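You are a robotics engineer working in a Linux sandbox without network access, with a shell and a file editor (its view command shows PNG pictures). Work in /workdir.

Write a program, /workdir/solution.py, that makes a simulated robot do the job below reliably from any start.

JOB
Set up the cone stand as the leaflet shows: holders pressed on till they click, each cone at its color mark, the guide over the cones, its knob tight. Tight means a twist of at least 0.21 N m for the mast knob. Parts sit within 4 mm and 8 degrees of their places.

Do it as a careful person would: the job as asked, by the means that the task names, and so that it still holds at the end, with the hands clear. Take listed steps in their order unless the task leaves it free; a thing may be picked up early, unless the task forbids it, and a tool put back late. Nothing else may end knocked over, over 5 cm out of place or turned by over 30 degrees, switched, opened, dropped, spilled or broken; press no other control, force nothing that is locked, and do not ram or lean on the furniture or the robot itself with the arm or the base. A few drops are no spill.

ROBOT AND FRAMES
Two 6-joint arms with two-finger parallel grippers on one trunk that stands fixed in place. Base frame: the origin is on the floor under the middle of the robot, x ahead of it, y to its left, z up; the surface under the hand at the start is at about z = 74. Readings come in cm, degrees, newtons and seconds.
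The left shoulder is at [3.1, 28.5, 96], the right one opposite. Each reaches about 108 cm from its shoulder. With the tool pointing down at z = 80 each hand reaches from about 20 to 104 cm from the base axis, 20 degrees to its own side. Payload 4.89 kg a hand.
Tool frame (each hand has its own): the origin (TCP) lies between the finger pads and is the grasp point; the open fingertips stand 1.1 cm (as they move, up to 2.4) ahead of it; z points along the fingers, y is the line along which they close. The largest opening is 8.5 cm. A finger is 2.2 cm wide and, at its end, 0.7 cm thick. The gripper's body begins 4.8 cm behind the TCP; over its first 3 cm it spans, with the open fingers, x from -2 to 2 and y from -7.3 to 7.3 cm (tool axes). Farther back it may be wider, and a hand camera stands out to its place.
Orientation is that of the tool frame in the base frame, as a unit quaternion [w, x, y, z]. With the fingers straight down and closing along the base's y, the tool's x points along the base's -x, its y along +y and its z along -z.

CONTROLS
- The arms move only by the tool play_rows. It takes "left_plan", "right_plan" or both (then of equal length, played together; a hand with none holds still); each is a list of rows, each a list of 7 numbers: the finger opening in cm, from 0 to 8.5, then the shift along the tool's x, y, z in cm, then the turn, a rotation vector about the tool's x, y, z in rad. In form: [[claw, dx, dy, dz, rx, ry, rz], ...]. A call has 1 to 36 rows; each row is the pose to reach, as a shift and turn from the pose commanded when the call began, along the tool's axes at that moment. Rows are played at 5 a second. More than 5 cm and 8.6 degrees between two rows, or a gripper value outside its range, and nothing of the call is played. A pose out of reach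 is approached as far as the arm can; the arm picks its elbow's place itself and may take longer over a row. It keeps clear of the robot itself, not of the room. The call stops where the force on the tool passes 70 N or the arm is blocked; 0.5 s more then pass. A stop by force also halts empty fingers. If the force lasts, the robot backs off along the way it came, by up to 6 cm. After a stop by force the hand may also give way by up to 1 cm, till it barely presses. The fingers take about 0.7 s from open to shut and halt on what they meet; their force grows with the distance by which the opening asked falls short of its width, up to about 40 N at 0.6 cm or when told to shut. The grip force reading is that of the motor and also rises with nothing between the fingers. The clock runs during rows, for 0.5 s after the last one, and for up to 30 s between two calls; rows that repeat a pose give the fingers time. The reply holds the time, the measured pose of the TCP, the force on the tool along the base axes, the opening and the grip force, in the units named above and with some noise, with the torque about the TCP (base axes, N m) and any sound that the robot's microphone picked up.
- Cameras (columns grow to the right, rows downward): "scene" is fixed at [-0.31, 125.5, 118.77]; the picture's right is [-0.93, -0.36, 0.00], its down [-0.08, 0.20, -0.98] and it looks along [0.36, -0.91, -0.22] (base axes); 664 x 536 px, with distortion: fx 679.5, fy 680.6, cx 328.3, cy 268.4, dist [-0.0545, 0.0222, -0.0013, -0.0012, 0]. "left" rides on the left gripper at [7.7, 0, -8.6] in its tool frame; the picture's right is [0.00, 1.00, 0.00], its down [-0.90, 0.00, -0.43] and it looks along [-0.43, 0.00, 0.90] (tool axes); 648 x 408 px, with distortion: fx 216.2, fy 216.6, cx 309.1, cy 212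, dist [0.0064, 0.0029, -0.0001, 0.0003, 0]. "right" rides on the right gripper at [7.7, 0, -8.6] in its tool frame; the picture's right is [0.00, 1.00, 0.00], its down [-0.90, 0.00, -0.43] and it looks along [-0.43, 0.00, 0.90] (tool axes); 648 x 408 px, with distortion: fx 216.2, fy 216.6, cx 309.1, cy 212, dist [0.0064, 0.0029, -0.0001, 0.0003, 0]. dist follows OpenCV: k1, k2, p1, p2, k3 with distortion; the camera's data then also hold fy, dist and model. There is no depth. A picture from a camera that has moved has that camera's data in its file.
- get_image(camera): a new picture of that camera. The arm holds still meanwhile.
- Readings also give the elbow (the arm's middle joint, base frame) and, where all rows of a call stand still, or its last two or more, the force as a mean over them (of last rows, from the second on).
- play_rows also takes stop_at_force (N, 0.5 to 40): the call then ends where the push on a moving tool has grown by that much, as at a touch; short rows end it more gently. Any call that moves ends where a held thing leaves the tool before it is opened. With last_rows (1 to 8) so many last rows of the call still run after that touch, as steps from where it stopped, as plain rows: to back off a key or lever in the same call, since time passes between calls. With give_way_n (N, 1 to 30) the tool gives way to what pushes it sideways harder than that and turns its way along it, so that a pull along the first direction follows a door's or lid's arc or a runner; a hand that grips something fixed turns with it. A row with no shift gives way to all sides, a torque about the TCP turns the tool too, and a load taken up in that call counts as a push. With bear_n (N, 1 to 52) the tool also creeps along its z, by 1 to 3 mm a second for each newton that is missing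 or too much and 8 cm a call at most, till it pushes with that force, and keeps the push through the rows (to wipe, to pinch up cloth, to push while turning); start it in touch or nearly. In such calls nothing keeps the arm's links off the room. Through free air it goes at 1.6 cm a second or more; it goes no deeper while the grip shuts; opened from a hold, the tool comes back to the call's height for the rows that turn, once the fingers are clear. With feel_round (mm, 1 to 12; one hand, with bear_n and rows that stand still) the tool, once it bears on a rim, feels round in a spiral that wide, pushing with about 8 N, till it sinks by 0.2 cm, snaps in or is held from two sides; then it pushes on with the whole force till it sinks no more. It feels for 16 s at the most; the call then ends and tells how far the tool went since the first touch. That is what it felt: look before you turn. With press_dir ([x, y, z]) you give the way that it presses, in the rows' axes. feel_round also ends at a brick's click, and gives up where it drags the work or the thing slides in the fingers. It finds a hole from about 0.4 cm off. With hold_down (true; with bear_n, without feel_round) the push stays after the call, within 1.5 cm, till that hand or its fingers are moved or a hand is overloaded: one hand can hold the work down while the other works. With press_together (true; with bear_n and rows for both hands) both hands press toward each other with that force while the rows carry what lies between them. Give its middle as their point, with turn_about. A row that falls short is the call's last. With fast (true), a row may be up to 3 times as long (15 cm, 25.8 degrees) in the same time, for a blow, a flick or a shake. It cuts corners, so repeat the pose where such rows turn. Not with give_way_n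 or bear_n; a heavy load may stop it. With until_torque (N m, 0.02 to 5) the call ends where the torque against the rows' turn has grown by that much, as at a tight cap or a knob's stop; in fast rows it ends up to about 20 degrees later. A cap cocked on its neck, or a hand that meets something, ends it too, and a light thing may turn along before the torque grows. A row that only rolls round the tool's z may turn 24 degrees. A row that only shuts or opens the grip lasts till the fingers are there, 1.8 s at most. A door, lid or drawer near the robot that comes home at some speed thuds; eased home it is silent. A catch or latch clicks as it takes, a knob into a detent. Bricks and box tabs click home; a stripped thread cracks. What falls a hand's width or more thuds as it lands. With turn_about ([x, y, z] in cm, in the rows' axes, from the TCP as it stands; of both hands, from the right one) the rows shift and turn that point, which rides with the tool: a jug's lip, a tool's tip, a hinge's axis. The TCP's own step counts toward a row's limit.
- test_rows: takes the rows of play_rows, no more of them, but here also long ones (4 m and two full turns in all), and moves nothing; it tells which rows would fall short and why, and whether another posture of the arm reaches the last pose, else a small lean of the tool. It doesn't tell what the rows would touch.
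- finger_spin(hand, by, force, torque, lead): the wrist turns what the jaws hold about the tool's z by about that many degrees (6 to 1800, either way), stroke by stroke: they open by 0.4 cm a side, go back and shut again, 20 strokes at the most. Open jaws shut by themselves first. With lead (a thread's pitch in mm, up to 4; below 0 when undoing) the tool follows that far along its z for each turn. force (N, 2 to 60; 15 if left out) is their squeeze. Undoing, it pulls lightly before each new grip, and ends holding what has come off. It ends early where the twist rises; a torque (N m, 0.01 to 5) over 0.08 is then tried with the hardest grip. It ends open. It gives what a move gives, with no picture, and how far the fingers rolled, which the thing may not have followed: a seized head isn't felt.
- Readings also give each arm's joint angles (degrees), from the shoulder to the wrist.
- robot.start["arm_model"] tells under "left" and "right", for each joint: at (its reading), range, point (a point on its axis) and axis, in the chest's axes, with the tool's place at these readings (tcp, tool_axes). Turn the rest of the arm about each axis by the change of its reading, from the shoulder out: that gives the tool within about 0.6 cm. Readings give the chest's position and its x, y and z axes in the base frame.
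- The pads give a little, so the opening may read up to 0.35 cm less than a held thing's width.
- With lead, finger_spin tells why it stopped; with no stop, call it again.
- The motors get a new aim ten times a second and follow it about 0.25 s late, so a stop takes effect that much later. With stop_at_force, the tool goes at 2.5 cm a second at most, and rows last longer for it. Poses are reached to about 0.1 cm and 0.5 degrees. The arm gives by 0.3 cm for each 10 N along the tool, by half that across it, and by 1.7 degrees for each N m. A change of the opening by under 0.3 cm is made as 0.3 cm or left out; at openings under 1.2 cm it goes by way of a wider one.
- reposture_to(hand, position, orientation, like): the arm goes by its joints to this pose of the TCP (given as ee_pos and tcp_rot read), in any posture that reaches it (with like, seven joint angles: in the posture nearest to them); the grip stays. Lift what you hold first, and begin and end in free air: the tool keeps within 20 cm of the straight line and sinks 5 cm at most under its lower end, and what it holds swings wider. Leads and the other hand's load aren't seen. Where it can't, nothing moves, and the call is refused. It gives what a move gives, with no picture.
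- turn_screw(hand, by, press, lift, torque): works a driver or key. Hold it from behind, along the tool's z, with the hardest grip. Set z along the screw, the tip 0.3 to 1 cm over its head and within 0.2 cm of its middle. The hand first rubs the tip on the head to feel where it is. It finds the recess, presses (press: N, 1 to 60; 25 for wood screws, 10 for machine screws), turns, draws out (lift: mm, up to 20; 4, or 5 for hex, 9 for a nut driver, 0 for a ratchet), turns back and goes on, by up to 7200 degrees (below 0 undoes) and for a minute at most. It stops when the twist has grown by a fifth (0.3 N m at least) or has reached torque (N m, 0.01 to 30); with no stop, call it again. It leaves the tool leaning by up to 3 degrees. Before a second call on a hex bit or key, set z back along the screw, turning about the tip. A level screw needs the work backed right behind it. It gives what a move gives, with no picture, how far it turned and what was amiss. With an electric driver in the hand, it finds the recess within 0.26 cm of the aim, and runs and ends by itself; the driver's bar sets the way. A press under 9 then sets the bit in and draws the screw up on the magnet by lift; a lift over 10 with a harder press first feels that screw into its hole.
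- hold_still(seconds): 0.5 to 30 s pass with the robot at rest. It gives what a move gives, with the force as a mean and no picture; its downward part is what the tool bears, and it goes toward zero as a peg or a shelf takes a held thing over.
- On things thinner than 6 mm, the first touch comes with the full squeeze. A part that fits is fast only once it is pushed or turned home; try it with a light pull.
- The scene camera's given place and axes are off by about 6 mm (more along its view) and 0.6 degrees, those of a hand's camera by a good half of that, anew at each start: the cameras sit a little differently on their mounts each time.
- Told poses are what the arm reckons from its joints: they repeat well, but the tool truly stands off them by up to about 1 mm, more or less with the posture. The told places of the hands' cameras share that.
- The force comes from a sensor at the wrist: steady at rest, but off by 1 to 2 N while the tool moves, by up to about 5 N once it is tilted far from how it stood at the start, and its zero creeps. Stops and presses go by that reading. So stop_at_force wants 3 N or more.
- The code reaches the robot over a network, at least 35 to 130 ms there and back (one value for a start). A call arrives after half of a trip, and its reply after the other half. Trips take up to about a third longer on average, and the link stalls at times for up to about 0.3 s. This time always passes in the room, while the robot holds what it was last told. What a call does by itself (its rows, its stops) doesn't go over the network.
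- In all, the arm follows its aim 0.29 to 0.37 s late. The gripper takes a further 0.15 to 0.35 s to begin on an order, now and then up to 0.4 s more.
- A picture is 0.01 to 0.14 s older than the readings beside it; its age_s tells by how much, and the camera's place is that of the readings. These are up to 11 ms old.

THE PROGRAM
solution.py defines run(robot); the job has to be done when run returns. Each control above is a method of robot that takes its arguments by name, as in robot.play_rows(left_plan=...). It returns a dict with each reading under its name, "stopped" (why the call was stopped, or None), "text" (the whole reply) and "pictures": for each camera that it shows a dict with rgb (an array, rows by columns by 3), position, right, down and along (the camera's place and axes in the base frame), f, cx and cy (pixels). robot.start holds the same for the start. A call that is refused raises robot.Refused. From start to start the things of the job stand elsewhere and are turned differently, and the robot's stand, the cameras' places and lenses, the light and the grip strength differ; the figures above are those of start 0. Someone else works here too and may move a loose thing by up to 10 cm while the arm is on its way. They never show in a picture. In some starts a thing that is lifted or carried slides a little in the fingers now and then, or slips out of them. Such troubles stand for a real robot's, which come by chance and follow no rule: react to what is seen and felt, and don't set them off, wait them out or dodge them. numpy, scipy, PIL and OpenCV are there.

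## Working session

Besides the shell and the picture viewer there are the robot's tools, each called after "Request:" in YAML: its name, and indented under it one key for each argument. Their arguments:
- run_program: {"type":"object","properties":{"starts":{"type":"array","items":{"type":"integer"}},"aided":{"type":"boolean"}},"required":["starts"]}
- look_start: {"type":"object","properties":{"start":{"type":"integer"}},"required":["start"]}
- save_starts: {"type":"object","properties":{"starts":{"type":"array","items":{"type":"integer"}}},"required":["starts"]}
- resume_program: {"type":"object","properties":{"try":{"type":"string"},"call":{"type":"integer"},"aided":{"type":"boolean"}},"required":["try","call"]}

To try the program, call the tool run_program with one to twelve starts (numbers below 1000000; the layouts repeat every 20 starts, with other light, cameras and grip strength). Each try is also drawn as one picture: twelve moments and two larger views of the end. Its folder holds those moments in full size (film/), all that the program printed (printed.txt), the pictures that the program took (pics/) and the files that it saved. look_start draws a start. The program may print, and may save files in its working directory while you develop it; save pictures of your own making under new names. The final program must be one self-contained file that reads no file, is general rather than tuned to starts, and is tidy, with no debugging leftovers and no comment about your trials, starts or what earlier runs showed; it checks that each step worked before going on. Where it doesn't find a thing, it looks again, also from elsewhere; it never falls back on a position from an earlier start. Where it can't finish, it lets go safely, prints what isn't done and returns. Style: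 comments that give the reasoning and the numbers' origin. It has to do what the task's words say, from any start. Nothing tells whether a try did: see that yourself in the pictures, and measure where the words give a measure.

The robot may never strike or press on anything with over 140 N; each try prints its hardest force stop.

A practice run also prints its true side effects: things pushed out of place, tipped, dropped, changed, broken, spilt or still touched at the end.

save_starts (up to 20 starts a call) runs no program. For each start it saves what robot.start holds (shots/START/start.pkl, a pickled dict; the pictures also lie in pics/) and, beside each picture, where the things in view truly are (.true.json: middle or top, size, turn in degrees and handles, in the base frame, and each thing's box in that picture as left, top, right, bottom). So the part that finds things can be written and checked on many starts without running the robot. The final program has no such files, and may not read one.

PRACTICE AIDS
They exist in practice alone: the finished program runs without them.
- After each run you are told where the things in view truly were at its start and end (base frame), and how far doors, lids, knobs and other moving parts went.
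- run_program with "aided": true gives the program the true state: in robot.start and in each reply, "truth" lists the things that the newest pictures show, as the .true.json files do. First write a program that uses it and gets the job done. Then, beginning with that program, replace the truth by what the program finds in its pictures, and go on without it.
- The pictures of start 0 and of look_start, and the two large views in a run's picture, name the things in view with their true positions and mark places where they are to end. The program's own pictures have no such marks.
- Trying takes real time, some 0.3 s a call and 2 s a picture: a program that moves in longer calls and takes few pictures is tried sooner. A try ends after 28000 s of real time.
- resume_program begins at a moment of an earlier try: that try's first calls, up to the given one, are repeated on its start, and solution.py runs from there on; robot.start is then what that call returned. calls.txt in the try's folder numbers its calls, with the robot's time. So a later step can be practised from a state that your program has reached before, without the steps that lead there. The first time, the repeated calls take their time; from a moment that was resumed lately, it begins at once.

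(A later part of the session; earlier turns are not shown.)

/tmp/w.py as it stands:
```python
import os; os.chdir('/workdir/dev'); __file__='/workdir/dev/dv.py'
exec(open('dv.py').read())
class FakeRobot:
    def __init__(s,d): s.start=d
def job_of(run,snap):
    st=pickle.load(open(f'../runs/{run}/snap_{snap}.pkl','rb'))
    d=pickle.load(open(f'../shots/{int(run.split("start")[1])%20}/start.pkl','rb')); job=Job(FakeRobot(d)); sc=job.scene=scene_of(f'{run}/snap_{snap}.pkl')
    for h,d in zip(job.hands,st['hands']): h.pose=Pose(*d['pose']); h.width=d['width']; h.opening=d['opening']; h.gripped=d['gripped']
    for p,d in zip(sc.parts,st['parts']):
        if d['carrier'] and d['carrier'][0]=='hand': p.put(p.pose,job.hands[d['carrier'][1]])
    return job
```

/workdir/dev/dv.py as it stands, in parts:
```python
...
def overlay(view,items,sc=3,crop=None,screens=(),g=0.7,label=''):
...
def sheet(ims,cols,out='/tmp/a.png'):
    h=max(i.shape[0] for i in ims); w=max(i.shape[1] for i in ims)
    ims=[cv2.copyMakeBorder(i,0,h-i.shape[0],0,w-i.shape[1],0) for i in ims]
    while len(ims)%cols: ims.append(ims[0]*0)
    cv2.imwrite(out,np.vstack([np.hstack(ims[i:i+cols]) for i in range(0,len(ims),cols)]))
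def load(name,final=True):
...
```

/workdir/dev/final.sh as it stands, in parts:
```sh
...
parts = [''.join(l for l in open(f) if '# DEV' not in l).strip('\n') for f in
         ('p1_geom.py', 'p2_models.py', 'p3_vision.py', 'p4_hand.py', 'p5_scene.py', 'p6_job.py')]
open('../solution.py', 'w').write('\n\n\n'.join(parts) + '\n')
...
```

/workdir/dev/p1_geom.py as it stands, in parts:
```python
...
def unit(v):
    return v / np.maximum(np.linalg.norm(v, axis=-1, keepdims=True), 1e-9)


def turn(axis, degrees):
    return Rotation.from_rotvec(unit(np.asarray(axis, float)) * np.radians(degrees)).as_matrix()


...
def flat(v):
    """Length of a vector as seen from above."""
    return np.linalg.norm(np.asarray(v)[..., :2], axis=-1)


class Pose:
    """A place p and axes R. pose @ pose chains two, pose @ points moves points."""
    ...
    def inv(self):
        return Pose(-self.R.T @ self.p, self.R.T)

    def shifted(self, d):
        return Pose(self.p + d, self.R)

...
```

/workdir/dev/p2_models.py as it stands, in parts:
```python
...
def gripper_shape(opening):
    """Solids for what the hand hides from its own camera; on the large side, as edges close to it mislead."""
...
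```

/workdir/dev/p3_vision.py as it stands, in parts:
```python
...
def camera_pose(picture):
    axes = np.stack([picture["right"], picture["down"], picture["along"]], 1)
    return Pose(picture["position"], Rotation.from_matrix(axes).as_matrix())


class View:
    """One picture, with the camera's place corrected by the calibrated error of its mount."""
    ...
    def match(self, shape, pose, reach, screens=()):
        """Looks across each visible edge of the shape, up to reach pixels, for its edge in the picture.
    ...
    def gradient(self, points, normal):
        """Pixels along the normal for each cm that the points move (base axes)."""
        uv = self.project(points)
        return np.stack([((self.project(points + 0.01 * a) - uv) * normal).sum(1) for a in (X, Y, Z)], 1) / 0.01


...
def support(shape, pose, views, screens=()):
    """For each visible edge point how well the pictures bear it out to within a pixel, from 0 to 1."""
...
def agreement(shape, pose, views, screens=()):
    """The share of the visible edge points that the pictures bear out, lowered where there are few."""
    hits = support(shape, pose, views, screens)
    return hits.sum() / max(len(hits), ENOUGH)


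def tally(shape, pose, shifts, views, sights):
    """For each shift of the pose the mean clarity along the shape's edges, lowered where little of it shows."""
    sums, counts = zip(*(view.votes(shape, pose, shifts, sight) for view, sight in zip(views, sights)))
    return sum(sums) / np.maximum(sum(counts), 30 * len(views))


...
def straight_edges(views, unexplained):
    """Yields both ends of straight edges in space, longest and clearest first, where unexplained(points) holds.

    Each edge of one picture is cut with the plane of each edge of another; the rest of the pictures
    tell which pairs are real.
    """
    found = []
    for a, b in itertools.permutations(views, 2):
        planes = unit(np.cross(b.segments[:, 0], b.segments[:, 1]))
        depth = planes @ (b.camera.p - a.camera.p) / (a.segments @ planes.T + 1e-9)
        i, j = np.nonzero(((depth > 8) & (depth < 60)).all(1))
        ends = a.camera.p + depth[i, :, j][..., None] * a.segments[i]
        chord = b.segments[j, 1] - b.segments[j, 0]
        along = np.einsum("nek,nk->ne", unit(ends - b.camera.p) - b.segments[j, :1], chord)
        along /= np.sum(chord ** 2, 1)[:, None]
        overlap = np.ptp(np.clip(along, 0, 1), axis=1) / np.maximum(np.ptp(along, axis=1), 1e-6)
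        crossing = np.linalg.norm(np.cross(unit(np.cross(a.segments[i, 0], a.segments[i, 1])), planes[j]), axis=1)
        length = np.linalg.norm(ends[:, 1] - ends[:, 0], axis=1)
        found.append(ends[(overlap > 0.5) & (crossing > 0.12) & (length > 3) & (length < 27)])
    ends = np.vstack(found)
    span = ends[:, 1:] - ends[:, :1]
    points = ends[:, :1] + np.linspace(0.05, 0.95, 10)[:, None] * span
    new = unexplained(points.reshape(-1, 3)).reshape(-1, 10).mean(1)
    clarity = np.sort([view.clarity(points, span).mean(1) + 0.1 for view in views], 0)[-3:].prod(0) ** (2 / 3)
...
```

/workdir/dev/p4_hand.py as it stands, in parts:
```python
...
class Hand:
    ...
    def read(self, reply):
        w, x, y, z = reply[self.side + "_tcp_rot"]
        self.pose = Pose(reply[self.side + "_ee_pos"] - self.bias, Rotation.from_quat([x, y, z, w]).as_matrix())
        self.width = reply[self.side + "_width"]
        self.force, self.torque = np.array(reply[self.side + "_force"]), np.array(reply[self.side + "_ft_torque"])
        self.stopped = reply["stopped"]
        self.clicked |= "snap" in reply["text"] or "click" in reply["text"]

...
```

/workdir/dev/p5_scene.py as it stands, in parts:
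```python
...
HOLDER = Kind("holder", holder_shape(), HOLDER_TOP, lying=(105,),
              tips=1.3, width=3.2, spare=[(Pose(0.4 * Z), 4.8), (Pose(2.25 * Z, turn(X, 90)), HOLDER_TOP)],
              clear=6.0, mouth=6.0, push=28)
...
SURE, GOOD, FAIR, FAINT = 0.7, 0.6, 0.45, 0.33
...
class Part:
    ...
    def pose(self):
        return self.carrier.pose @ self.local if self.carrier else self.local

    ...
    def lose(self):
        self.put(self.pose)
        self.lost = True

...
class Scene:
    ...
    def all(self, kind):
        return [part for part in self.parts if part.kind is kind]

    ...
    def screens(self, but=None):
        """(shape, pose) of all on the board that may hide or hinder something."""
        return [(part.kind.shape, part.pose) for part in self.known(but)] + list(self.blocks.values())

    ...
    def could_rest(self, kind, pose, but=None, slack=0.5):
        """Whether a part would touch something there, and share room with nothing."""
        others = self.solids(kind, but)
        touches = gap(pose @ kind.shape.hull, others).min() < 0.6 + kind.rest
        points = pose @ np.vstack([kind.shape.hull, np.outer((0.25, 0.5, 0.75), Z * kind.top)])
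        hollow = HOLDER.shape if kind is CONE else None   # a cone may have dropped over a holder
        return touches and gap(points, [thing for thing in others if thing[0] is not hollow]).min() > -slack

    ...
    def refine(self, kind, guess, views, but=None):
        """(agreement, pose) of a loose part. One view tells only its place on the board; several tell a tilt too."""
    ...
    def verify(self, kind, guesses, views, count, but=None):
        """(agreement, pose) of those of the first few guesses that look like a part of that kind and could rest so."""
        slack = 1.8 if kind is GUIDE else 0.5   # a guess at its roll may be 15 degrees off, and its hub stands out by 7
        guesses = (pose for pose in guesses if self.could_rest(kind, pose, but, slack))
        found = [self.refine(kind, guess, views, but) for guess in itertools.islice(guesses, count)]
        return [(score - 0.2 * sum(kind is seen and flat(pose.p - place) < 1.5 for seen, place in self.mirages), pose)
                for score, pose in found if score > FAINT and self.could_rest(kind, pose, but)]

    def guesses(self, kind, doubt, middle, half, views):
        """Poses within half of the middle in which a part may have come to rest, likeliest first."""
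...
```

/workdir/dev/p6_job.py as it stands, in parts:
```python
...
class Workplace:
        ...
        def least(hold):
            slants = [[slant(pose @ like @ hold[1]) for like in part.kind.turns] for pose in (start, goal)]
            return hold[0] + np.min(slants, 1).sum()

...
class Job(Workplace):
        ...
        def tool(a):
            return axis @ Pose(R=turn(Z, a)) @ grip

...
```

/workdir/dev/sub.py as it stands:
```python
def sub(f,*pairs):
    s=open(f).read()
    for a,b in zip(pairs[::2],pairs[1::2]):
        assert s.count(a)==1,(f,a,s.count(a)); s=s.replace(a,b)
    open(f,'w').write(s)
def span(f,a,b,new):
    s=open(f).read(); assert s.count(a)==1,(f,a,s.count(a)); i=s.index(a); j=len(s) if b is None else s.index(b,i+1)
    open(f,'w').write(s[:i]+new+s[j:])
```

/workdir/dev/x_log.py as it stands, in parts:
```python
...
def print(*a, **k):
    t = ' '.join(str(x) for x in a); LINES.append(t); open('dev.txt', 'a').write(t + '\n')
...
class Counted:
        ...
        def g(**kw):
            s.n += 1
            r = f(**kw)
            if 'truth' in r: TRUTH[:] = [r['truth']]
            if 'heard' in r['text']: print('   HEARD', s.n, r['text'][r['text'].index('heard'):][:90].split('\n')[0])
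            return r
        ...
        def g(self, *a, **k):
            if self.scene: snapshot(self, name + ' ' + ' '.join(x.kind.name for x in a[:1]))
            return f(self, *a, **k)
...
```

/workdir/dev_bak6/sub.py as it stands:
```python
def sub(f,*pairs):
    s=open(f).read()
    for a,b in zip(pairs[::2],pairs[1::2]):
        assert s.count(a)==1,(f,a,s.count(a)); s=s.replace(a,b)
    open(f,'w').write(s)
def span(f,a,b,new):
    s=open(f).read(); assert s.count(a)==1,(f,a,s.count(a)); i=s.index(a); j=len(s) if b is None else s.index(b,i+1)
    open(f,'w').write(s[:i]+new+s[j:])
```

```bash
cd /workdir/runs && cp ../final_v1.py ../solution.py; grep -E 'holder|take_stock|Trouble' 047_start101/dev.txt | head -40 | cut -c1-230; echo; grep -E 'holder|take_stock|Trouble' 047_start106/dev.txt | head -50 | cut -c1-230; cd 046_start101; ls pics | sed -n 1,200p | grep png | tr '\n' ' '
```

```text
   take_stock ['base', 'guide'] True 3 s
   take_stock ['base', 'guide'] True 3 s
   stock holder 0 0.88 [ 54.033 -28.986  74.917] 0 0 [0.34 0.88 0.86 0.85 0.51] 19
   truth holder off [-0.1  0.   0.1] tilt 0 at [54.1, -29.0, 77.1]
   stock holder 0 0.86 [ 41.973 -26.39   74.91 ] 0 0 [0.34 0.88 0.86 0.85 0.51] 19
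   truth holder off [-0.   0.   0.1] tilt 0 at [42.0, -26.4, 77.1]
   stock holder 0 0.85 [ 41.314 -34.977  74.901] 0 0 [0.34 0.88 0.86 0.85 0.51] 19
   truth holder off [-0.1  0.   0.1] tilt 0 at [41.4, -35.0, 77.1]
   stock holder 3 0.62 [ 61.783 -40.262  74.844] -90 21 [0.34 0.88 0.86 0.85 0.51 0.34 0.45 0.48 0.41 0.49 0.34 0.34 0.34 0.62 0.37] 19
   truth holder off [-0.1  0.   0. ] tilt 20 at [61.9, -41.1, 76.9]
   take_stock ['cone', 'cone', 'cone'] True 171 s
SNAP mount holder call 68 cpu 190
MOUNT holder [ 54.033 -28.986  74.917]
   track holder 0.9 [ 54.018 -28.989  74.915] -0.2 0.0 20
   pick holder right heading 0 lean 0 tool tilt 0
   track holder 0.86 [ 54.027 -28.98   74.9  ] -0.2 0.0 20
   track holder 0.79 [ 54.053 -28.977  74.886] -0.2 0.0 22
   grip holder [0.65 0.7  0.63 0.17 0.15] pad [-0.047  0.002  0.197] foot [0.037 0.009 0.198] rot [-0.174  1.984  0.018] w 3.2 24
   measure holder 0.77 moved [-0.026  0.044 -0.01 ] top [61.126 13.162 80.97 ] yaw -0.5 tilt 0.0 25
SNAP mount holder call 96 cpu 193
MOUNT holder [ 41.973 -26.39   74.91 ]
   track holder 0.9 [ 41.953 -26.386  74.909] -0.2 0.0 26
   pick holder right heading 0 lean 0 tool tilt 0
   track holder 0.85 [ 41.969 -26.382  74.905] -0.2 0.0 26
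   track holder 0.79 [ 42.008 -26.368  74.892] -0.2 0.0 28
   grip holder [0.73 0.69 0.38 0.1  0.07] pad [0.011 0.007 0.011] foot [0.01  0.004 0.012] rot [ 0.066 -0.006  0.008] w 3.17 30
   measure holder 0.81 moved [-0.043  0.022  0.004] top [61.048  5.661 80.998] yaw -0.5 tilt 0.0 31
SNAP mount holder call 123 cpu 195
MOUNT holder [ 41.314 -34.977  74.901]
   track holder 0.89 [ 41.311 -34.985  74.9  ] -0.2 0.0 32
   pick holder right heading 0 lean 0 tool tilt 0
   track holder 0.87 [ 41.313 -34.978  74.9  ] -0.2 0.0 32
   track holder 0.79 [ 41.329 -34.946  74.884] -0.2 0.0 34
   grip holder [0.75 0.74 0.38 0.3  0.12] pad [0.017 0.008 0.007] foot [0.017 0.014 0.007] rot [-0.158  0.016 -0.007] w 3.11 36
   measure holder 0.86 moved [0.024 0.005 0.012] top [61.046 -1.847 80.997] yaw -0.5 tilt 0.0 37
SNAP mount holder call 150 cpu 197
MOUNT holder [ 61.783 -40.262  74.844]
   track holder 0.63 [ 61.816 -40.357  74.823] -90.3 19.7 40
   pick holder right heading -17 lean 10 tool tilt 20
   track holder 0.65 [ 61.812 -40.36   74.813] -90.3 19.9 40

   take_stock ['base', 'guide'] True 3 s
   take_stock ['base', 'guide'] True 2 s
   take_stock ['base', 'guide'] True 3 s
   stock holder 0 0.81 [ 73.969 -30.899  74.906] 0 0 [0.36 0.77 0.81 0.69 0.38] 25
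   truth holder off [-0.   0.1  0.1] tilt 0 at [74.0, -31.0, 77.1]
   stock holder 0 0.77 [ 64.987 -30.472  74.906] 0 0 [0.36 0.77 0.81 0.69 0.38] 25
   truth holder off [-0.   0.1  0.1] tilt 0 at [65.0, -30.6, 77.1]
   stock holder 0 0.69 [ 74.118 -45.071  74.891] 0 0 [0.36 0.77 0.81 0.69 0.38] 25
   truth holder off [-0.1  0.1  0. ] tilt 0 at [74.2, -45.2, 77.1]
   stock holder 2 0.78 [ 50.771 -30.685  73.839] 180 74 [0.36 0.77 0.81 0.69 0.38 0.45 0.4  0.34 0.37 0.37 0.51 0.53 0.53 0.41 0.48 0.57 0.52 0.56 0.41 0.34 0.35 0.41 0.39 0.35 0.65 0.78 0.68 0.75 0.69 0.42 0.55 0.54 0.37] 25
   truth holder off [-16.4  -0.1  -2.6] tilt 0 at [65.0, -30.6, 77.1]
   take_stock ['cone', 'cone', 'cone'] True 171 s
SNAP mount holder call 85 cpu 196
MOUNT holder [ 73.969 -30.899  74.906]
   track holder 0.89 [ 74.014 -30.857  74.908] -0.3 0.0 26
   pick holder right heading -30 lean 0 tool tilt 0
   track holder 0.8 [ 73.985 -30.881  74.912] -0.3 0.0 26
   track holder 0.75 [ 74.009 -30.89   74.903] -0.3 0.0 28
   grip holder [0.75 0.75 0.46 0.31 0.05] pad [-0.072 -0.002  0.16 ] foot [ 0.018 -0.01   0.16 ] rot [ 0.197  2.135 -0.035] w 3.2 30
   measure holder 0.64 moved [-0.111  0.023  0.002] top [76.153  7.386 81.005] yaw -0.3 tilt 0.0 31
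SNAP mount holder call 112 cpu 200
MOUNT holder [ 64.987 -30.472  74.906]
   track holder 0.9 [ 65.004 -30.484  74.907] -0.3 0.0 32
   pick holder right heading 0 lean 0 tool tilt 0
   track holder 0.87 [ 65.007 -30.47   74.892] -0.3 0.0 32
   track holder 0.82 [ 65.015 -30.471  74.883] -0.3 0.0 34
   grip holder [0.76 0.74 0.44 0.3  0.17] pad [ 0.02  -0.013  0.012] foot [ 0.02  -0.019  0.012] rot [ 0.132  0.016 -0.01 ] w 3.16 36
   measure holder 0.8 moved [-0.04   0.061 -0.003] top [76.208 -0.05  80.972] yaw -0.4 tilt 0.0 37
SNAP mount holder call 140 cpu 202
MOUNT holder [ 50.771 -30.685  73.839]
   track holder 0.15 [ 50.911 -30.622  74.075] -178.5 79.7 40
Trouble with the holder: it isn't where it was.
   stock holder 3 0.63 [ 63.577 -46.57   74.719] -90 17 [0.37 0.63 0.38] 44
   truth holder off [-0.1  0.2  0.1] tilt 17 at [63.7, -47.4, 76.8]
   take_stock ['holder'] True 41 s
SNAP mount holder call 170 cpu 247
MOUNT holder [ 74.118 -45.071  74.891]
   track holder 0.79 [ 74.23  -45.089  74.892] -0.3 0.0 45
   pick holder right heading 0 lean 0 tool tilt 0
   track holder 0.79 [ 74.217 -45.087  74.89 ] -0.3 0.0 45
   track holder 0.73 [ 74.206 -45.075  74.888] -0.3 0.0 47
   grip holder [0.72 0.7  0.46 0.26 0.17] pad [0.022 0.001 0.005] foot [0.023 0.006 0.005] rot [-0.102  0.023  0.002] w 3.25 49
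   measure holder 0.74 moved [ 0.001  0.01  -0.007] top [76.254 -7.609 80.986] yaw -0.3 tilt 0.0 50
SNAP mount holder call 198 cpu 249
MOUNT holder [ 63.577 -46.57   74.719]
   track holder 0.5 [ 63.682 -46.622  74.697] -90.2 16.2 53
   pick holder right heading 0 lean 0 tool tilt 16
   track holder 0.55 [ 63.686 -46.623  74.681] -90.2 16.3 53
   track holder 0.74 [ 63.697 -46.617  74.676] -89.1 16.3 55
   grip holder [0.72 0.67 0.38 0.18 0.1 ] pad [ 0.012  0.005 -0.005] foot [ 0.013  0.01  -0.005] rot [-0.118  0.037 -0.019] w 3.25 57
000_left.png 000_right.png 000_scene.png 003_left.png 004_right.png 010_left.png 014_left.png 018_left.png 023_left.png 026_left.png 030_left.png 035_left.png 039_left.png 042_left.png 049_right.png 053_right.png 057_right.png 062_right.png 067_right.png 070_right.png 075_right.png 079_right.png 082_right.png 086_right.png 090_right.png 094_right.png 101_right.png 114_right.png 119_right.png 123_right.png 127_right.png 132_right.png 144_right.png 151_left.png 155_left.png 160_left.png 166_left.png 171_left.png 175_left.png 180_left.png 186_left.png 190_left.png 195_left.png 202_left.png 207_left.png 211_left.png 215_left.png 220_left.png 224_left.png 228_left.png 236_left.png 240_left.png 244_left.png 249_left.png 254_left.png 258_left.png 262_left.png 270_left.png 274_left.png 278_left.png 282_left.png 288_left.png 292_left.png 296_left.png 302_left.png 307_left.png 311_left.png 315_left.png 320_left.png 324_left.png 328_left.png 335_left.png 340_left.png 344_left.png 348_left.png 355_right.png 360_right.png 364_right.png 372_right.png 376_right.png 380_right.png 384_right.png 391_left.png 394_left.png 397_left.png 402_right.png 405_right.png 408_right.png 412_right.png 416_right.png 419_right.png 424_right.png 434_right.png 439_right.png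 444_right.png 448_right.png 452_right.png 455_right.png 461_right.png 471_right.png 
```

```bash
cd /workdir/dev && cat > /tmp/r1.py <<'EOF'
exec(open('/tmp/w.py').read())
log=pickle.load(open('../runs/047_start101/log.pkl','rb')); last={e['side']:e for e in log}
def V(n,run='046_start101',last=last):
    f=glob.glob(f'../runs/{run}/pics/{n:03d}_*.json')[0]; side='left' if 'left' in f else 'right'; c=last[side]
    pic=json.load(open(f)); pic['rgb']=cv2.imread(f[:-5]+'.png')[:,:,::-1]
    told=camera_pose(pic).shifted(-c['bias']); tool=told@Pose(*c['eye']).inv()
    v=View(pic,told,Pose(*c['mount']),(gripper_shape(8.5 if n<90 else W[side]),tool)); v.no=n; v.tag=''; v.tool=tool; return v
W=dict(left=8.5,right=4.4)
EOF
cat > /tmp/r2.py <<'EOF'
exec(open('/tmp/r1.py').read())
for n in (151,155,160,166,171,175,180,186,190,195,202,207,211,215,220,224,228,254,258,262,288,292,296,320,324,328,355,360,364,372,391,402): print(n,V(n).tool.p.round(0),end='; ')
job=job_of('047_start101',68); sc=job.scene
h=[p for p in sc.all(HOLDER) if p.pose.tilt>5][0]; h.lose()
regs=[(sc.board@(0,24*o,0),(22,26),[V(n) for n in ns]) for o,ns in ((1,(35,39,42)),(-1,(75,79,82)))]
allf=[]
for doubt in range(3):
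  for r in regs:
    t=time.time(); f=sc.verify(HOLDER,sc.guesses(HOLDER,doubt,*r),r[2],5+4*doubt)
    print('\n',doubt,round(time.time()-t),[(round(s,2),p.p.round(1).tolist(),round(p.tilt)) for s,p in f]); allf+=[(s,p,r[2]) for s,p in f]
ims=[]
for s,p,vs in sorted(allf,key=lambda i:-i[0])[:5]:
    for v in vs: ims.append(overlay(v,[(HOLDER.shape,p)],4,(260,200),sc.screens(),label=f'{s:.2f} n={len(support(HOLDER.shape,p,[v],sc.screens()))}'))
sheet(ims,3)
EOF
python3 /tmp/r2.py
```

```text
151 [23. 21. 94.]; 155 [53. 33. 94.]; 160 [44. 33. 94.]; 166 [36. 51. 94.]; 171 [42. 40. 94.]; 175 [36. 25. 94.]; 180 [45. 34. 94.]; 186 [57. 16. 94.]; 190 [30. 17. 94.]; 195 [46. 23. 94.]; 202 [48. 16. 94.]; 207 [39. 25. 94.]; 211 [46. 10. 94.]; 215 [39. -1. 94.]; 220 [49. 34. 94.]; 224 [31. 34. 94.]; 228 [58. 34. 94.]; 254 [49. 22. 94.]; 258 [31. 22. 94.]; 262 [57. 22. 94.]; 288 [58. 30. 94.]; 292 [49. 30. 94.]; 296 [31. 30. 94.]; 320 [51. 12. 94.]; 324 [33. 12. 94.]; 328 [49.  5. 94.]; 355 [50. -3. 94.]; 360 [23. -3. 94.]; 364 [41.  6. 94.]; 372 [59. -3. 94.]; 391 [ 54.  19. 100.]; 402 [ 54. -15. 100.]; 
 0 5 [(np.float64(0.36), [79.9, 19.6, 77.4], 0)]

 0 6 [(np.float64(0.56), [61.8, -40.4, 74.9], 18)]

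 1 24 [(np.float64(0.36), [82.6, 20.2, 80.8], 107), (np.float64(0.34), [77.8, 1.4, 80.9], 105), (np.float64(0.37), [76.4, 2.4, 78.1], 106), (np.float64(0.52), [33.4, 46.5, 76.2], 105), (np.float64(0.55), [33.5, 33.3, 76.6], 104), (np.float64(0.4), [77.0, 0.7, 80.8], 104)]

 1 23 [(np.float64(0.34), [75.2, -7.9, 79.3], 104)]

 2 41 [(np.float64(0.42), [76.5, 6.1, 76.9], 44), (np.float64(0.37), [76.8, 3.1, 77.5], 83), (np.float64(0.33), [76.6, 6.6, 76.3], 46), (np.float64(0.36), [75.4, 3.7, 77.8], 135)]

 2 39 [(np.float64(0.61), [61.8, -40.2, 74.9], 21), (np.float64(0.37), [77.3, 0.3, 80.7], 150), (np.float64(0.36), [75.8, -4.0, 78.8], 48), (np.float64(0.4), [76.4, 0.8, 78.8], 45), (np.float64(0.33), [79.4, 0.9, 79.3], 57)]
```

View /tmp/a.png

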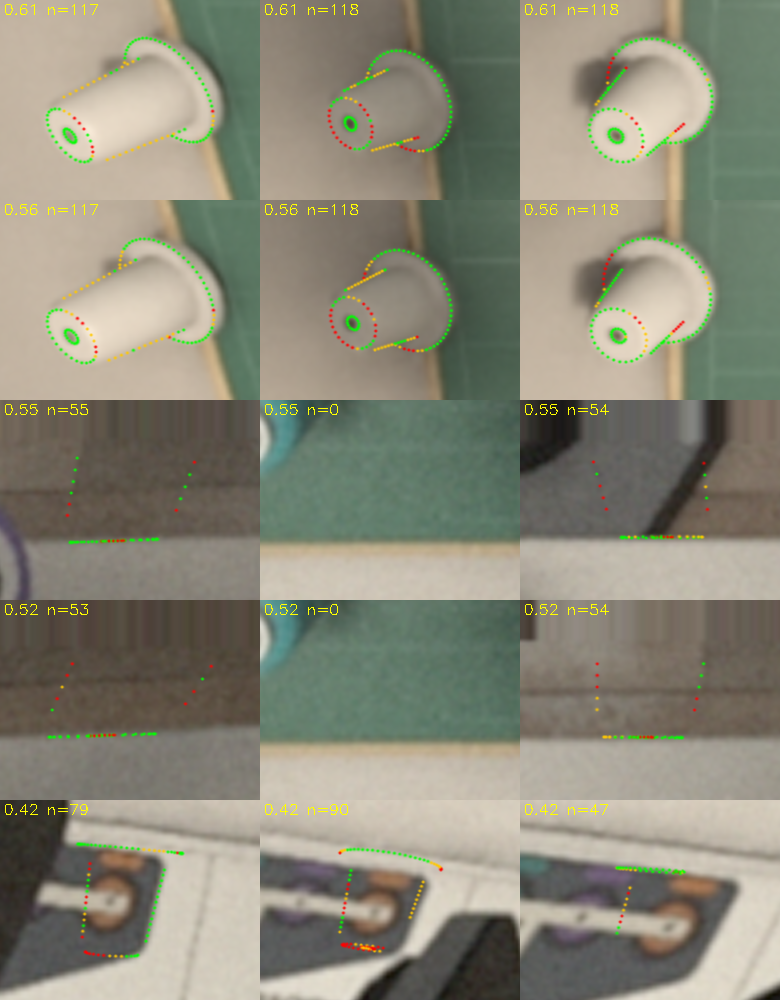

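```bash
cd /workdir/dev && cat > /tmp/r3.py <<'EOF'
exec(open('/tmp/r1.py').read())
job=job_of('047_start101',123); sc=job.scene
h=[p for p in sc.all(HOLDER) if p.pose.tilt>5][0]; h.lose()
ims=[]; keep=[]
sets=[(166,171,175,180),(202,207,211,215),(236,240,244,249),(270,274,278,282),(302,307,311,315),(335,340,344,348)]
for ns in sets[int(sys.argv[1])::2]:
    vs=[V(n) for n in ns]; mid=np.mean([v.tool.p for v in vs],0)*(1,1,0)+(0,0,77)
    r=(mid,(20,20),vs); allf=[]
    for doubt in range(3):
        f=sc.verify(HOLDER,sc.guesses(HOLDER,doubt,*r),r[2],5+4*doubt); allf+=f
    allf.sort(key=lambda i:-i[0]); print(ns,[(round(float(s),2),(sc.board.inv()@p@(0,0,2.25)).round(1).tolist(),round(p.tilt)) for s,p in allf[:6]],flush=True)
    keep+=[(ns,float(s),p.p,p.R) for s,p in allf]
    for s,p in allf[:1]:
        for v in vs: ims.append(overlay(v,[(HOLDER.shape,p)],3,(240,170),sc.screens(),label=f'{s:.2f} n={len(support(HOLDER.shape,p,[v],sc.screens()))}'))
sheet(ims,4,f'/tmp/a{sys.argv[1]}.png'); pickle.dump(keep,open(f'/tmp/mir{sys.argv[1]}.pkl','wb'))
EOF
(OMP_NUM_THREADS=1 python3 /tmp/r3.py 0 & OMP_NUM_THREADS=1 python3 /tmp/r3.py 1; wait); python3 -c "
import cv2,numpy as np; cv2.imwrite('/tmp/a.png',np.vstack([cv2.imread(f'/tmp/a{k}.png') for k in (0,1)]))"
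```

```text
(166, 171, 175, 180) [(0.41, [-18.9, 15.4, 0.9], 105), (0.4, [-18.3, 35.0, 1.8], 103), (0.4, [-17.1, 15.0, 1.3], 85), (0.39, [-17.1, 13.7, 1.4], 85), (0.39, [-18.9, 16.6, 1.2], 105), (0.38, [-17.2, 20.2, 1.4], 85)]
(202, 207, 211, 215) [(0.4, [3.6, 5.9, 6.4], 139), (0.37, [-14.5, 7.5, 3.4], 104), (0.36, [-14.6, 5.0, 3.6], 104), (0.36, [-14.7, -4.0, 4.0], 104), (0.35, [-14.1, 6.8, 2.2], 89), (0.35, [-14.5, 8.7, 3.2], 104)]
(236, 240, 244, 249) [(0.45, [-16.9, 29.1, 1.4], 92), (0.44, [-13.5, 34.9, 2.3], 86), (0.44, [-14.1, 19.0, 1.3], 89), (0.44, [-16.9, 17.5, 1.4], 92), (0.43, [-16.9, 19.9, 1.3], 91), (0.43, [-16.8, 14.5, 1.5], 92)]
(270, 274, 278, 282) [(0.46, [-16.9, 27.9, 1.4], 93), (0.43, [-14.5, 3.1, 3.3], 103), (0.43, [-14.7, -1.5, 4.1], 103), (0.42, [0.2, 1.0, 3.5], 57), (0.41, [-16.9, 29.2, 1.4], 93), (0.41, [0.3, -0.2, 3.3], 57)]
(302, 307, 311, 315) [(0.48, [-14.2, 37.7, 1.5], 87), (0.48, [-13.5, 34.8, 2.5], 85), (0.42, [-14.4, 9.3, 3.2], 103), (0.42, [-14.5, 6.8, 3.3], 103), (0.41, [-14.4, 10.5, 3.2], 103), (0.35, [1.4, 35.4, 11.9], 150)]
(335, 340, 344, 348) [(0.51, [-16.7, 28.8, 1.3], 97), (0.51, [-16.6, 27.9, 2.1], 98), (0.5, [-16.8, 30.4, 1.0], 97), (0.42, [8.7, 0.5, 5.3], 46), (0.39, [-9.8, -0.5, 3.0], 83), (0.39, [-16.4, -7.0, 1.7], 98)]
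```

View /tmp/a.png

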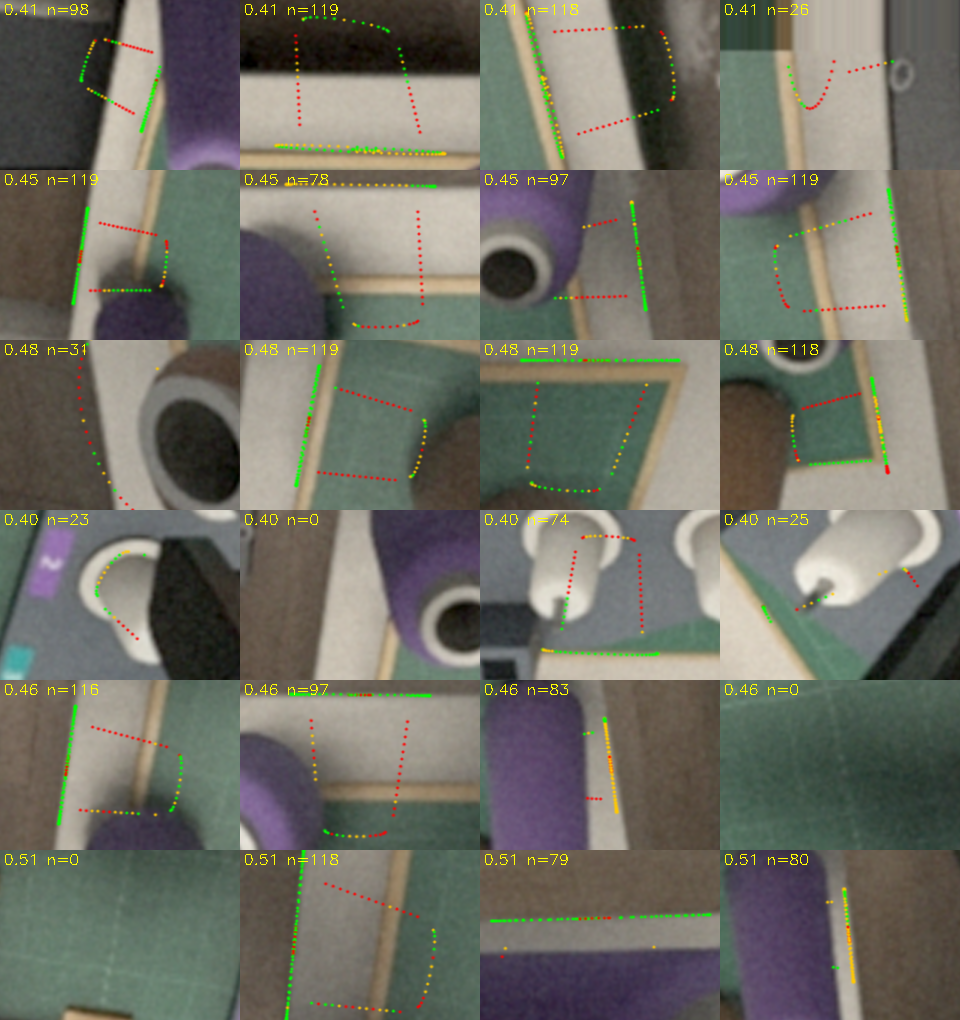

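```bash
cd /workdir/dev && cat > /tmp/r4.py <<'EOF'
exec(open('/tmp/r1.py').read())
import re, scipy.linalg as sl
def worst(shape,pose,views,screens):
    S=np.zeros((3,3)); T=np.zeros((3,3))
    for view in views:
        edges,normal,_,_=view.match(shape,pose,2,screens)
        if not len(edges): continue
        hits=support(shape,pose,[view],screens); g=unit(view.gradient(edges[:,:3],normal))
        S+=g.T@(g*hits[:,None]); T+=g.T@g
    return sl.eigh(S[:2,:2],T[:2,:2]+1e-3*np.eye(2),eigvals_only=True)[0], sl.eigh(S,T+1e-3*np.eye(3),eigvals_only=True)[0]
if __name__=='__main__':
    job=job_of('047_start101',123); sc=job.scene
    [p for p in sc.all(HOLDER) if p.pose.tilt>5][0].lose()
    out=[]
    for k in (0,1):
        for ns,s,p,R in pickle.load(open(f'/tmp/mir{k}.pkl','rb')):
            if s>0.41: out.append((round(s,2),*np.round(worst(HOLDER.shape,Pose(p,R),[V(n) for n in ns],sc.screens()),2).tolist()))
    print('mirages',out)
    rows=[]
    for d in sorted(glob.glob('../runs/0[2-4]*')):
        if not os.path.exists(d+'/log.pkl') or not os.path.exists(d+'/dev.txt'): continue
        L=open(d+'/dev.txt').read().split('\n'); views=None
        for i,l in enumerate(L):
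            m=re.match(r'   stock (holder|cone|knob) (\d) ([\d.]+) \[([^\]]*)\] (-?\d+) (\d+) .* (\d+)$',l)
            if not m or (m[2]=='0' and float(m[3])>0.7): continue
            tr=next((x for x in L[i+1:i+12] if x.startswith('   truth')),None)
            if not tr: continue
            off=np.linalg.norm(np.array(tr.split('[')[1].split(']')[0].split(),float))
            try: views=views or load(os.path.basename(d))
            except Exception as e: break
            no=int(m[7]); pos=np.array(m[4].split(),float)
            nxt=next((v for v in views[no+1:no+5] if any(n==m[1] and np.linalg.norm(p.p-pos)<2.5 for n,p,h in v.parts)),None)
            if not nxt: continue
            pose=min((p for n,p,h in nxt.parts if n==m[1]),key=lambda p:np.linalg.norm(p.p-pos))
            vs=views[no-(3 if 'look_at' in views[no].tag.split('<')[0] else 2):no+1]
            screens=[(KINDS[n].shape,p) for n,p,h in nxt.parts if p is not pose]
            a=agreement(KINDS[m[1]].shape,pose,vs,screens)
            rows.append((m[1],off>1.5,round(float(m[3]),2),round(float(a),2),*np.round(worst(KINDS[m[1]].shape,pose,vs,screens),2).tolist(),int(m[6]),os.path.basename(d)))
    for r in sorted(rows,key=lambda r:(r[0],r[1],r[4])): print(*r)
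EOF
python3 /tmp/r4.py 2>&1 | awk '{k=$1$2; c[k]++; if (c[k]<=14 || $1=="mirages") print} END {for (k in c) print k, c[k]}'
```

```text
mirages [(0.41, 0.19, 0.15), (0.45, 0.26, 0.23), (0.44, 0.2, 0.14), (0.44, 0.17, 0.11), (0.44, 0.06, 0.05), (0.43, 0.19, 0.11), (0.43, 0.05, 0.05), (0.43, 0.11, 0.08), (0.48, 0.2, 0.14), (0.48, 0.19, 0.16), (0.42, 0.24, 0.23), (0.42, 0.21, 0.15), (0.41, 0.19, 0.18), (0.46, 0.2, 0.2), (0.43, 0.23, 0.21), (0.43, 0.24, 0.17), (0.42, 0.17, 0.16), (0.41, 0.25, 0.25), (0.51, 0.19, 0.18), (0.51, 0.29, 0.28), (0.5, 0.2, 0.18), (0.42, 0.44, 0.17)]
cone False 0.59 0.65 0.31 0.3 95 038_start48
cone False 0.58 0.64 0.61 0.27 96 033_start9
cone False 0.76 0.82 0.62 0.62 95 029_start0
cone False 0.82 0.88 0.74 0.72 94 043_start68
cone False 0.84 0.9 0.88 0.88 77 035_start18
holder False 0.65 0.65 0.57 0.56 0 027_start3
holder False 0.63 0.63 0.57 0.57 0 042_start60
holder False 0.67 0.67 0.58 0.57 0 029_start0
holder False 0.69 0.69 0.63 0.61 0 038_start50
holder False 0.69 0.69 0.63 0.62 0 042_start55
holder False 0.68 0.68 0.63 0.62 0 042_start57
holder False 0.66 0.66 0.63 0.63 0 042_start63
holder False 0.7 0.7 0.64 0.64 0 038_start43
holder False 0.69 0.69 0.64 0.58 0 047_start106
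holder False 0.7 0.7 0.65 0.65 0 033_start3
holder False 0.64 0.7 0.65 0.65 22 038_start41
holder False 0.62 0.68 0.65 0.65 21 047_start101
holder False 0.63 0.69 0.65 0.63 17 047_start106
holder False 0.7 0.7 0.66 0.66 0 035_start15
holder True 0.78 0.84 0.03 0.0 74 047_start106
holder True 0.68 0.74 0.48 0.18 104 036_start31
knob False 0.56 0.5 0.49 0.12 11 043_start70
knob False 0.65 0.71 0.59 0.59 87 043_start65
knob False 0.58 0.64 0.61 0.6 87 043_start64
knob False 0.63 0.69 0.64 0.62 16 032_start38
knob False 0.69 0.69 0.67 0.58 0 036_start29
knob True 0.6 0.66 0.12 0.1 95 027_start18
holderFalse 33
holderTrue 2
knobFalse 5
coneFalse 5
knobTrue 1
mirages[(0.41, 1
```

```bash
cd /workdir/dev && python3 - <<'EOF'
from sub import *
sub('p3_vision.py',
'''def tally(shape''',
'''def weakest_agreement(shape, pose, views, screens):
    """The agreement of those edges that face the way (seen from above) in which it is least."""
    hits, facing = support(shape, pose, views, screens), []
    for view in views:
        edges, normal, _, _ = view.match(shape, pose, 1, screens)
        facing.append(unit(view.gradient(edges[:, :3], normal)))
    weights = (np.vstack(facing) @ np.transpose([turn(Z, a) @ X for a in range(0, 180, 15)])) ** 2
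    return ((hits @ weights + 3 * hits.mean()) / (weights.sum(0) + 3)).min()   # a point or two tell nothing


def tally(shape''')
sub('p5_scene.py',
'''        found = [self.refine(kind, guess, views, but) for guess in itertools.islice(guesses, count)]
        return [(score - 0.2 * sum(kind is seen and flat(pose.p - place) < 1.5 for seen, place in self.mirages), pose)
                for score, pose in found if score > FAINT and self.could_rest(kind, pose, but)]
''',
'''        found = []
        for score, pose in (self.refine(kind, guess, views, but) for guess in itertools.islice(guesses, count)):
            if score <= FAINT or not self.could_rest(kind, pose, but):
                continue
            # A rim seen edge-on fits any straight edge in the room, but a real round part has edges all round.
            if kind.period or weakest_agreement(kind.shape, pose, views, self.screens(but)) > 0.3:
                missed = sum(kind is seen and flat(pose.p - place) < 1.5 for seen, place in self.mirages)
                found.append((score - 0.2 * missed, pose))
        return found
''')
EOF
sed -i 's/^    return sl.eigh.*/    return sl.eigh(S[:2,:2],T[:2,:2]+1e-3*np.eye(2),eigvals_only=True)[0], weakest_agreement(shape,pose,views,screens)/' /tmp/r4.py; python3 /tmp/r4.py 2>&1 | awk '{k=$1$2; c[k]++; if (c[k]<=3 || $1=="mirages") print}'
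```

```text
mirages [(0.41, 0.19, 0.2), (0.45, 0.26, 0.27), (0.44, 0.2, 0.21), (0.44, 0.17, 0.19), (0.44, 0.06, 0.08), (0.43, 0.19, 0.21), (0.43, 0.05, 0.08), (0.43, 0.11, 0.12), (0.48, 0.2, 0.22), (0.48, 0.19, 0.2), (0.42, 0.24, 0.25), (0.42, 0.21, 0.22), (0.41, 0.19, 0.2), (0.46, 0.2, 0.21), (0.43, 0.23, 0.25), (0.43, 0.24, 0.25), (0.42, 0.17, 0.18), (0.41, 0.25, 0.26), (0.51, 0.19, 0.22), (0.51, 0.29, 0.31), (0.5, 0.2, 0.23), (0.42, 0.44, 0.44)]
cone False 0.59 0.65 0.31 0.33 95 038_start48
cone False 0.58 0.64 0.61 0.61 96 033_start9
cone False 0.76 0.82 0.62 0.63 95 029_start0
holder False 0.65 0.65 0.57 0.57 0 027_start3
holder False 0.63 0.63 0.57 0.57 0 042_start60
holder False 0.67 0.67 0.58 0.59 0 029_start0
holder True 0.78 0.84 0.03 0.26 74 047_start106
holder True 0.68 0.74 0.48 0.51 104 036_start31
knob False 0.56 0.5 0.49 0.49 11 043_start70
knob False 0.65 0.71 0.59 0.6 87 043_start65
knob False 0.58 0.64 0.61 0.61 87 043_start64
knob True 0.6 0.66 0.12 0.18 95 027_start18
```

```bash
cd /workdir/runs && for d in 047_start10* 042_start5[2-9] 042_start6*; do echo -n "$d: "; grep -E '^   turn' $d/dev.txt | tail -2 | awk '{printf "%s(%s) ", $3, $(NF-2)}'; grep -E '^   askew' $d/dev.txt | awk '{printf "| askew %.1f tw %.3f ", $2, $3}'; echo; done; grep -h -B12 -m1 askew 047_start101/dev.txt | cut -c1-120
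```

```text
047_start101: 0.314(2225) 0.383(2229) | askew -4.1 tw 0.035 | askew -0.0 tw 0.013 
047_start106: 0.275(2224) 0.343(2228) | askew -3.3 tw 0.017 | askew -0.2 tw -0.034 
042_start52: 0.319(2214) 0.383(2218) | askew -3.2 tw 0.023 | askew -0.1 tw -0.000 
042_start53: 0.268(2204) 0.338(2208) | askew -2.6 tw 0.041 | askew -0.4 tw -0.003 
042_start54: 0.281(2233) 0.364(2237) | askew -4.4 tw 0.003 | askew -0.2 tw 0.003 
042_start55: 0.284(2213) 0.335(2217) | askew -2.9 tw 0.048 | askew 0.3 tw 0.014 
042_start56: 0.243(2224) 0.382(2228) | askew -2.8 tw 0.063 | askew -0.1 tw 0.002 
042_start57: 0.297(2205) 0.351(2209) | askew -3.5 tw 0.051 | askew -0.1 tw -0.030 
042_start58: 0.299(2205) 0.33(2209) | askew -2.0 tw 0.038 | askew -0.3 tw 0.002 
042_start59: 0.29(2232) 0.351(2236) | askew -3.0 tw 0.050 | askew 0.0 tw -0.034 
042_start60: 0.253(2207) 0.344(2211) | askew -2.8 tw 0.032 | askew -0.7 tw -0.016 
042_start61: 0.318(2227) 0.359(2231) | askew -4.4 tw 0.032 | askew -0.3 tw 0.014 
042_start62: 0.311(2223) 0.342(2227) | askew -3.0 tw 0.039 | askew -0.1 tw 0.007 
042_start63: 0.299(2223) 0.354(2227) | askew -3.9 tw 0.019 | askew -0.0 tw 0.009 
   turn 38 0.198 2.95 [ 1.6  0.7 -0.9] 8 False 2201 tip 0.5
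   turn 35 0.237 2.95 [ 1.6 -0.3 -0.1] 8 False 2205 tip 0.5
   turn 31 0.281 2.95 [2.8 0.3 0.3] 8 False 2209 tip 0.5
   turn 26 0.171 2.92 [2.  0.  0.4] 8 False 2213 tip 0.5
   turn 22 0.17 2.88 [ 2.1 -0.2 -0.5] 8 False 2217 tip 0.5
   turn 19 0.248 2.88 [ 2.2 -1.  -0.5] 8 False 2221 tip 0.5
   turn 15 0.314 2.84 [ 2.4  0.  -0.3] 8 False 2225 tip 0.5
   turn 11 0.383 2.84 [3.2 0.5 0.2] 8 False 2229 tip 0.49
   measure base 0.59 moved [ 0.01   0.015 -0.002] top [61.108  1.905 82.397] yaw -0.1 tilt 0.0 99
   measure mast 0.77 moved [ 0.006 -0.057  0.002] top [67.124  1.877 90.393] yaw -0.9 tilt 1.5 99
   measure rod 0.83 moved [ 0.038 -0.004  0.003] top [ 66.681   1.941 102.935] yaw -3.8 tilt 1.9 99
   measure guide 0.77 moved [ 0.109 -0.068 -0.085] top [ 66.863   1.898 101.776] yaw -4.2 tilt 0.1 99
   askew -4.113957224748134 0.03510276561663142
```

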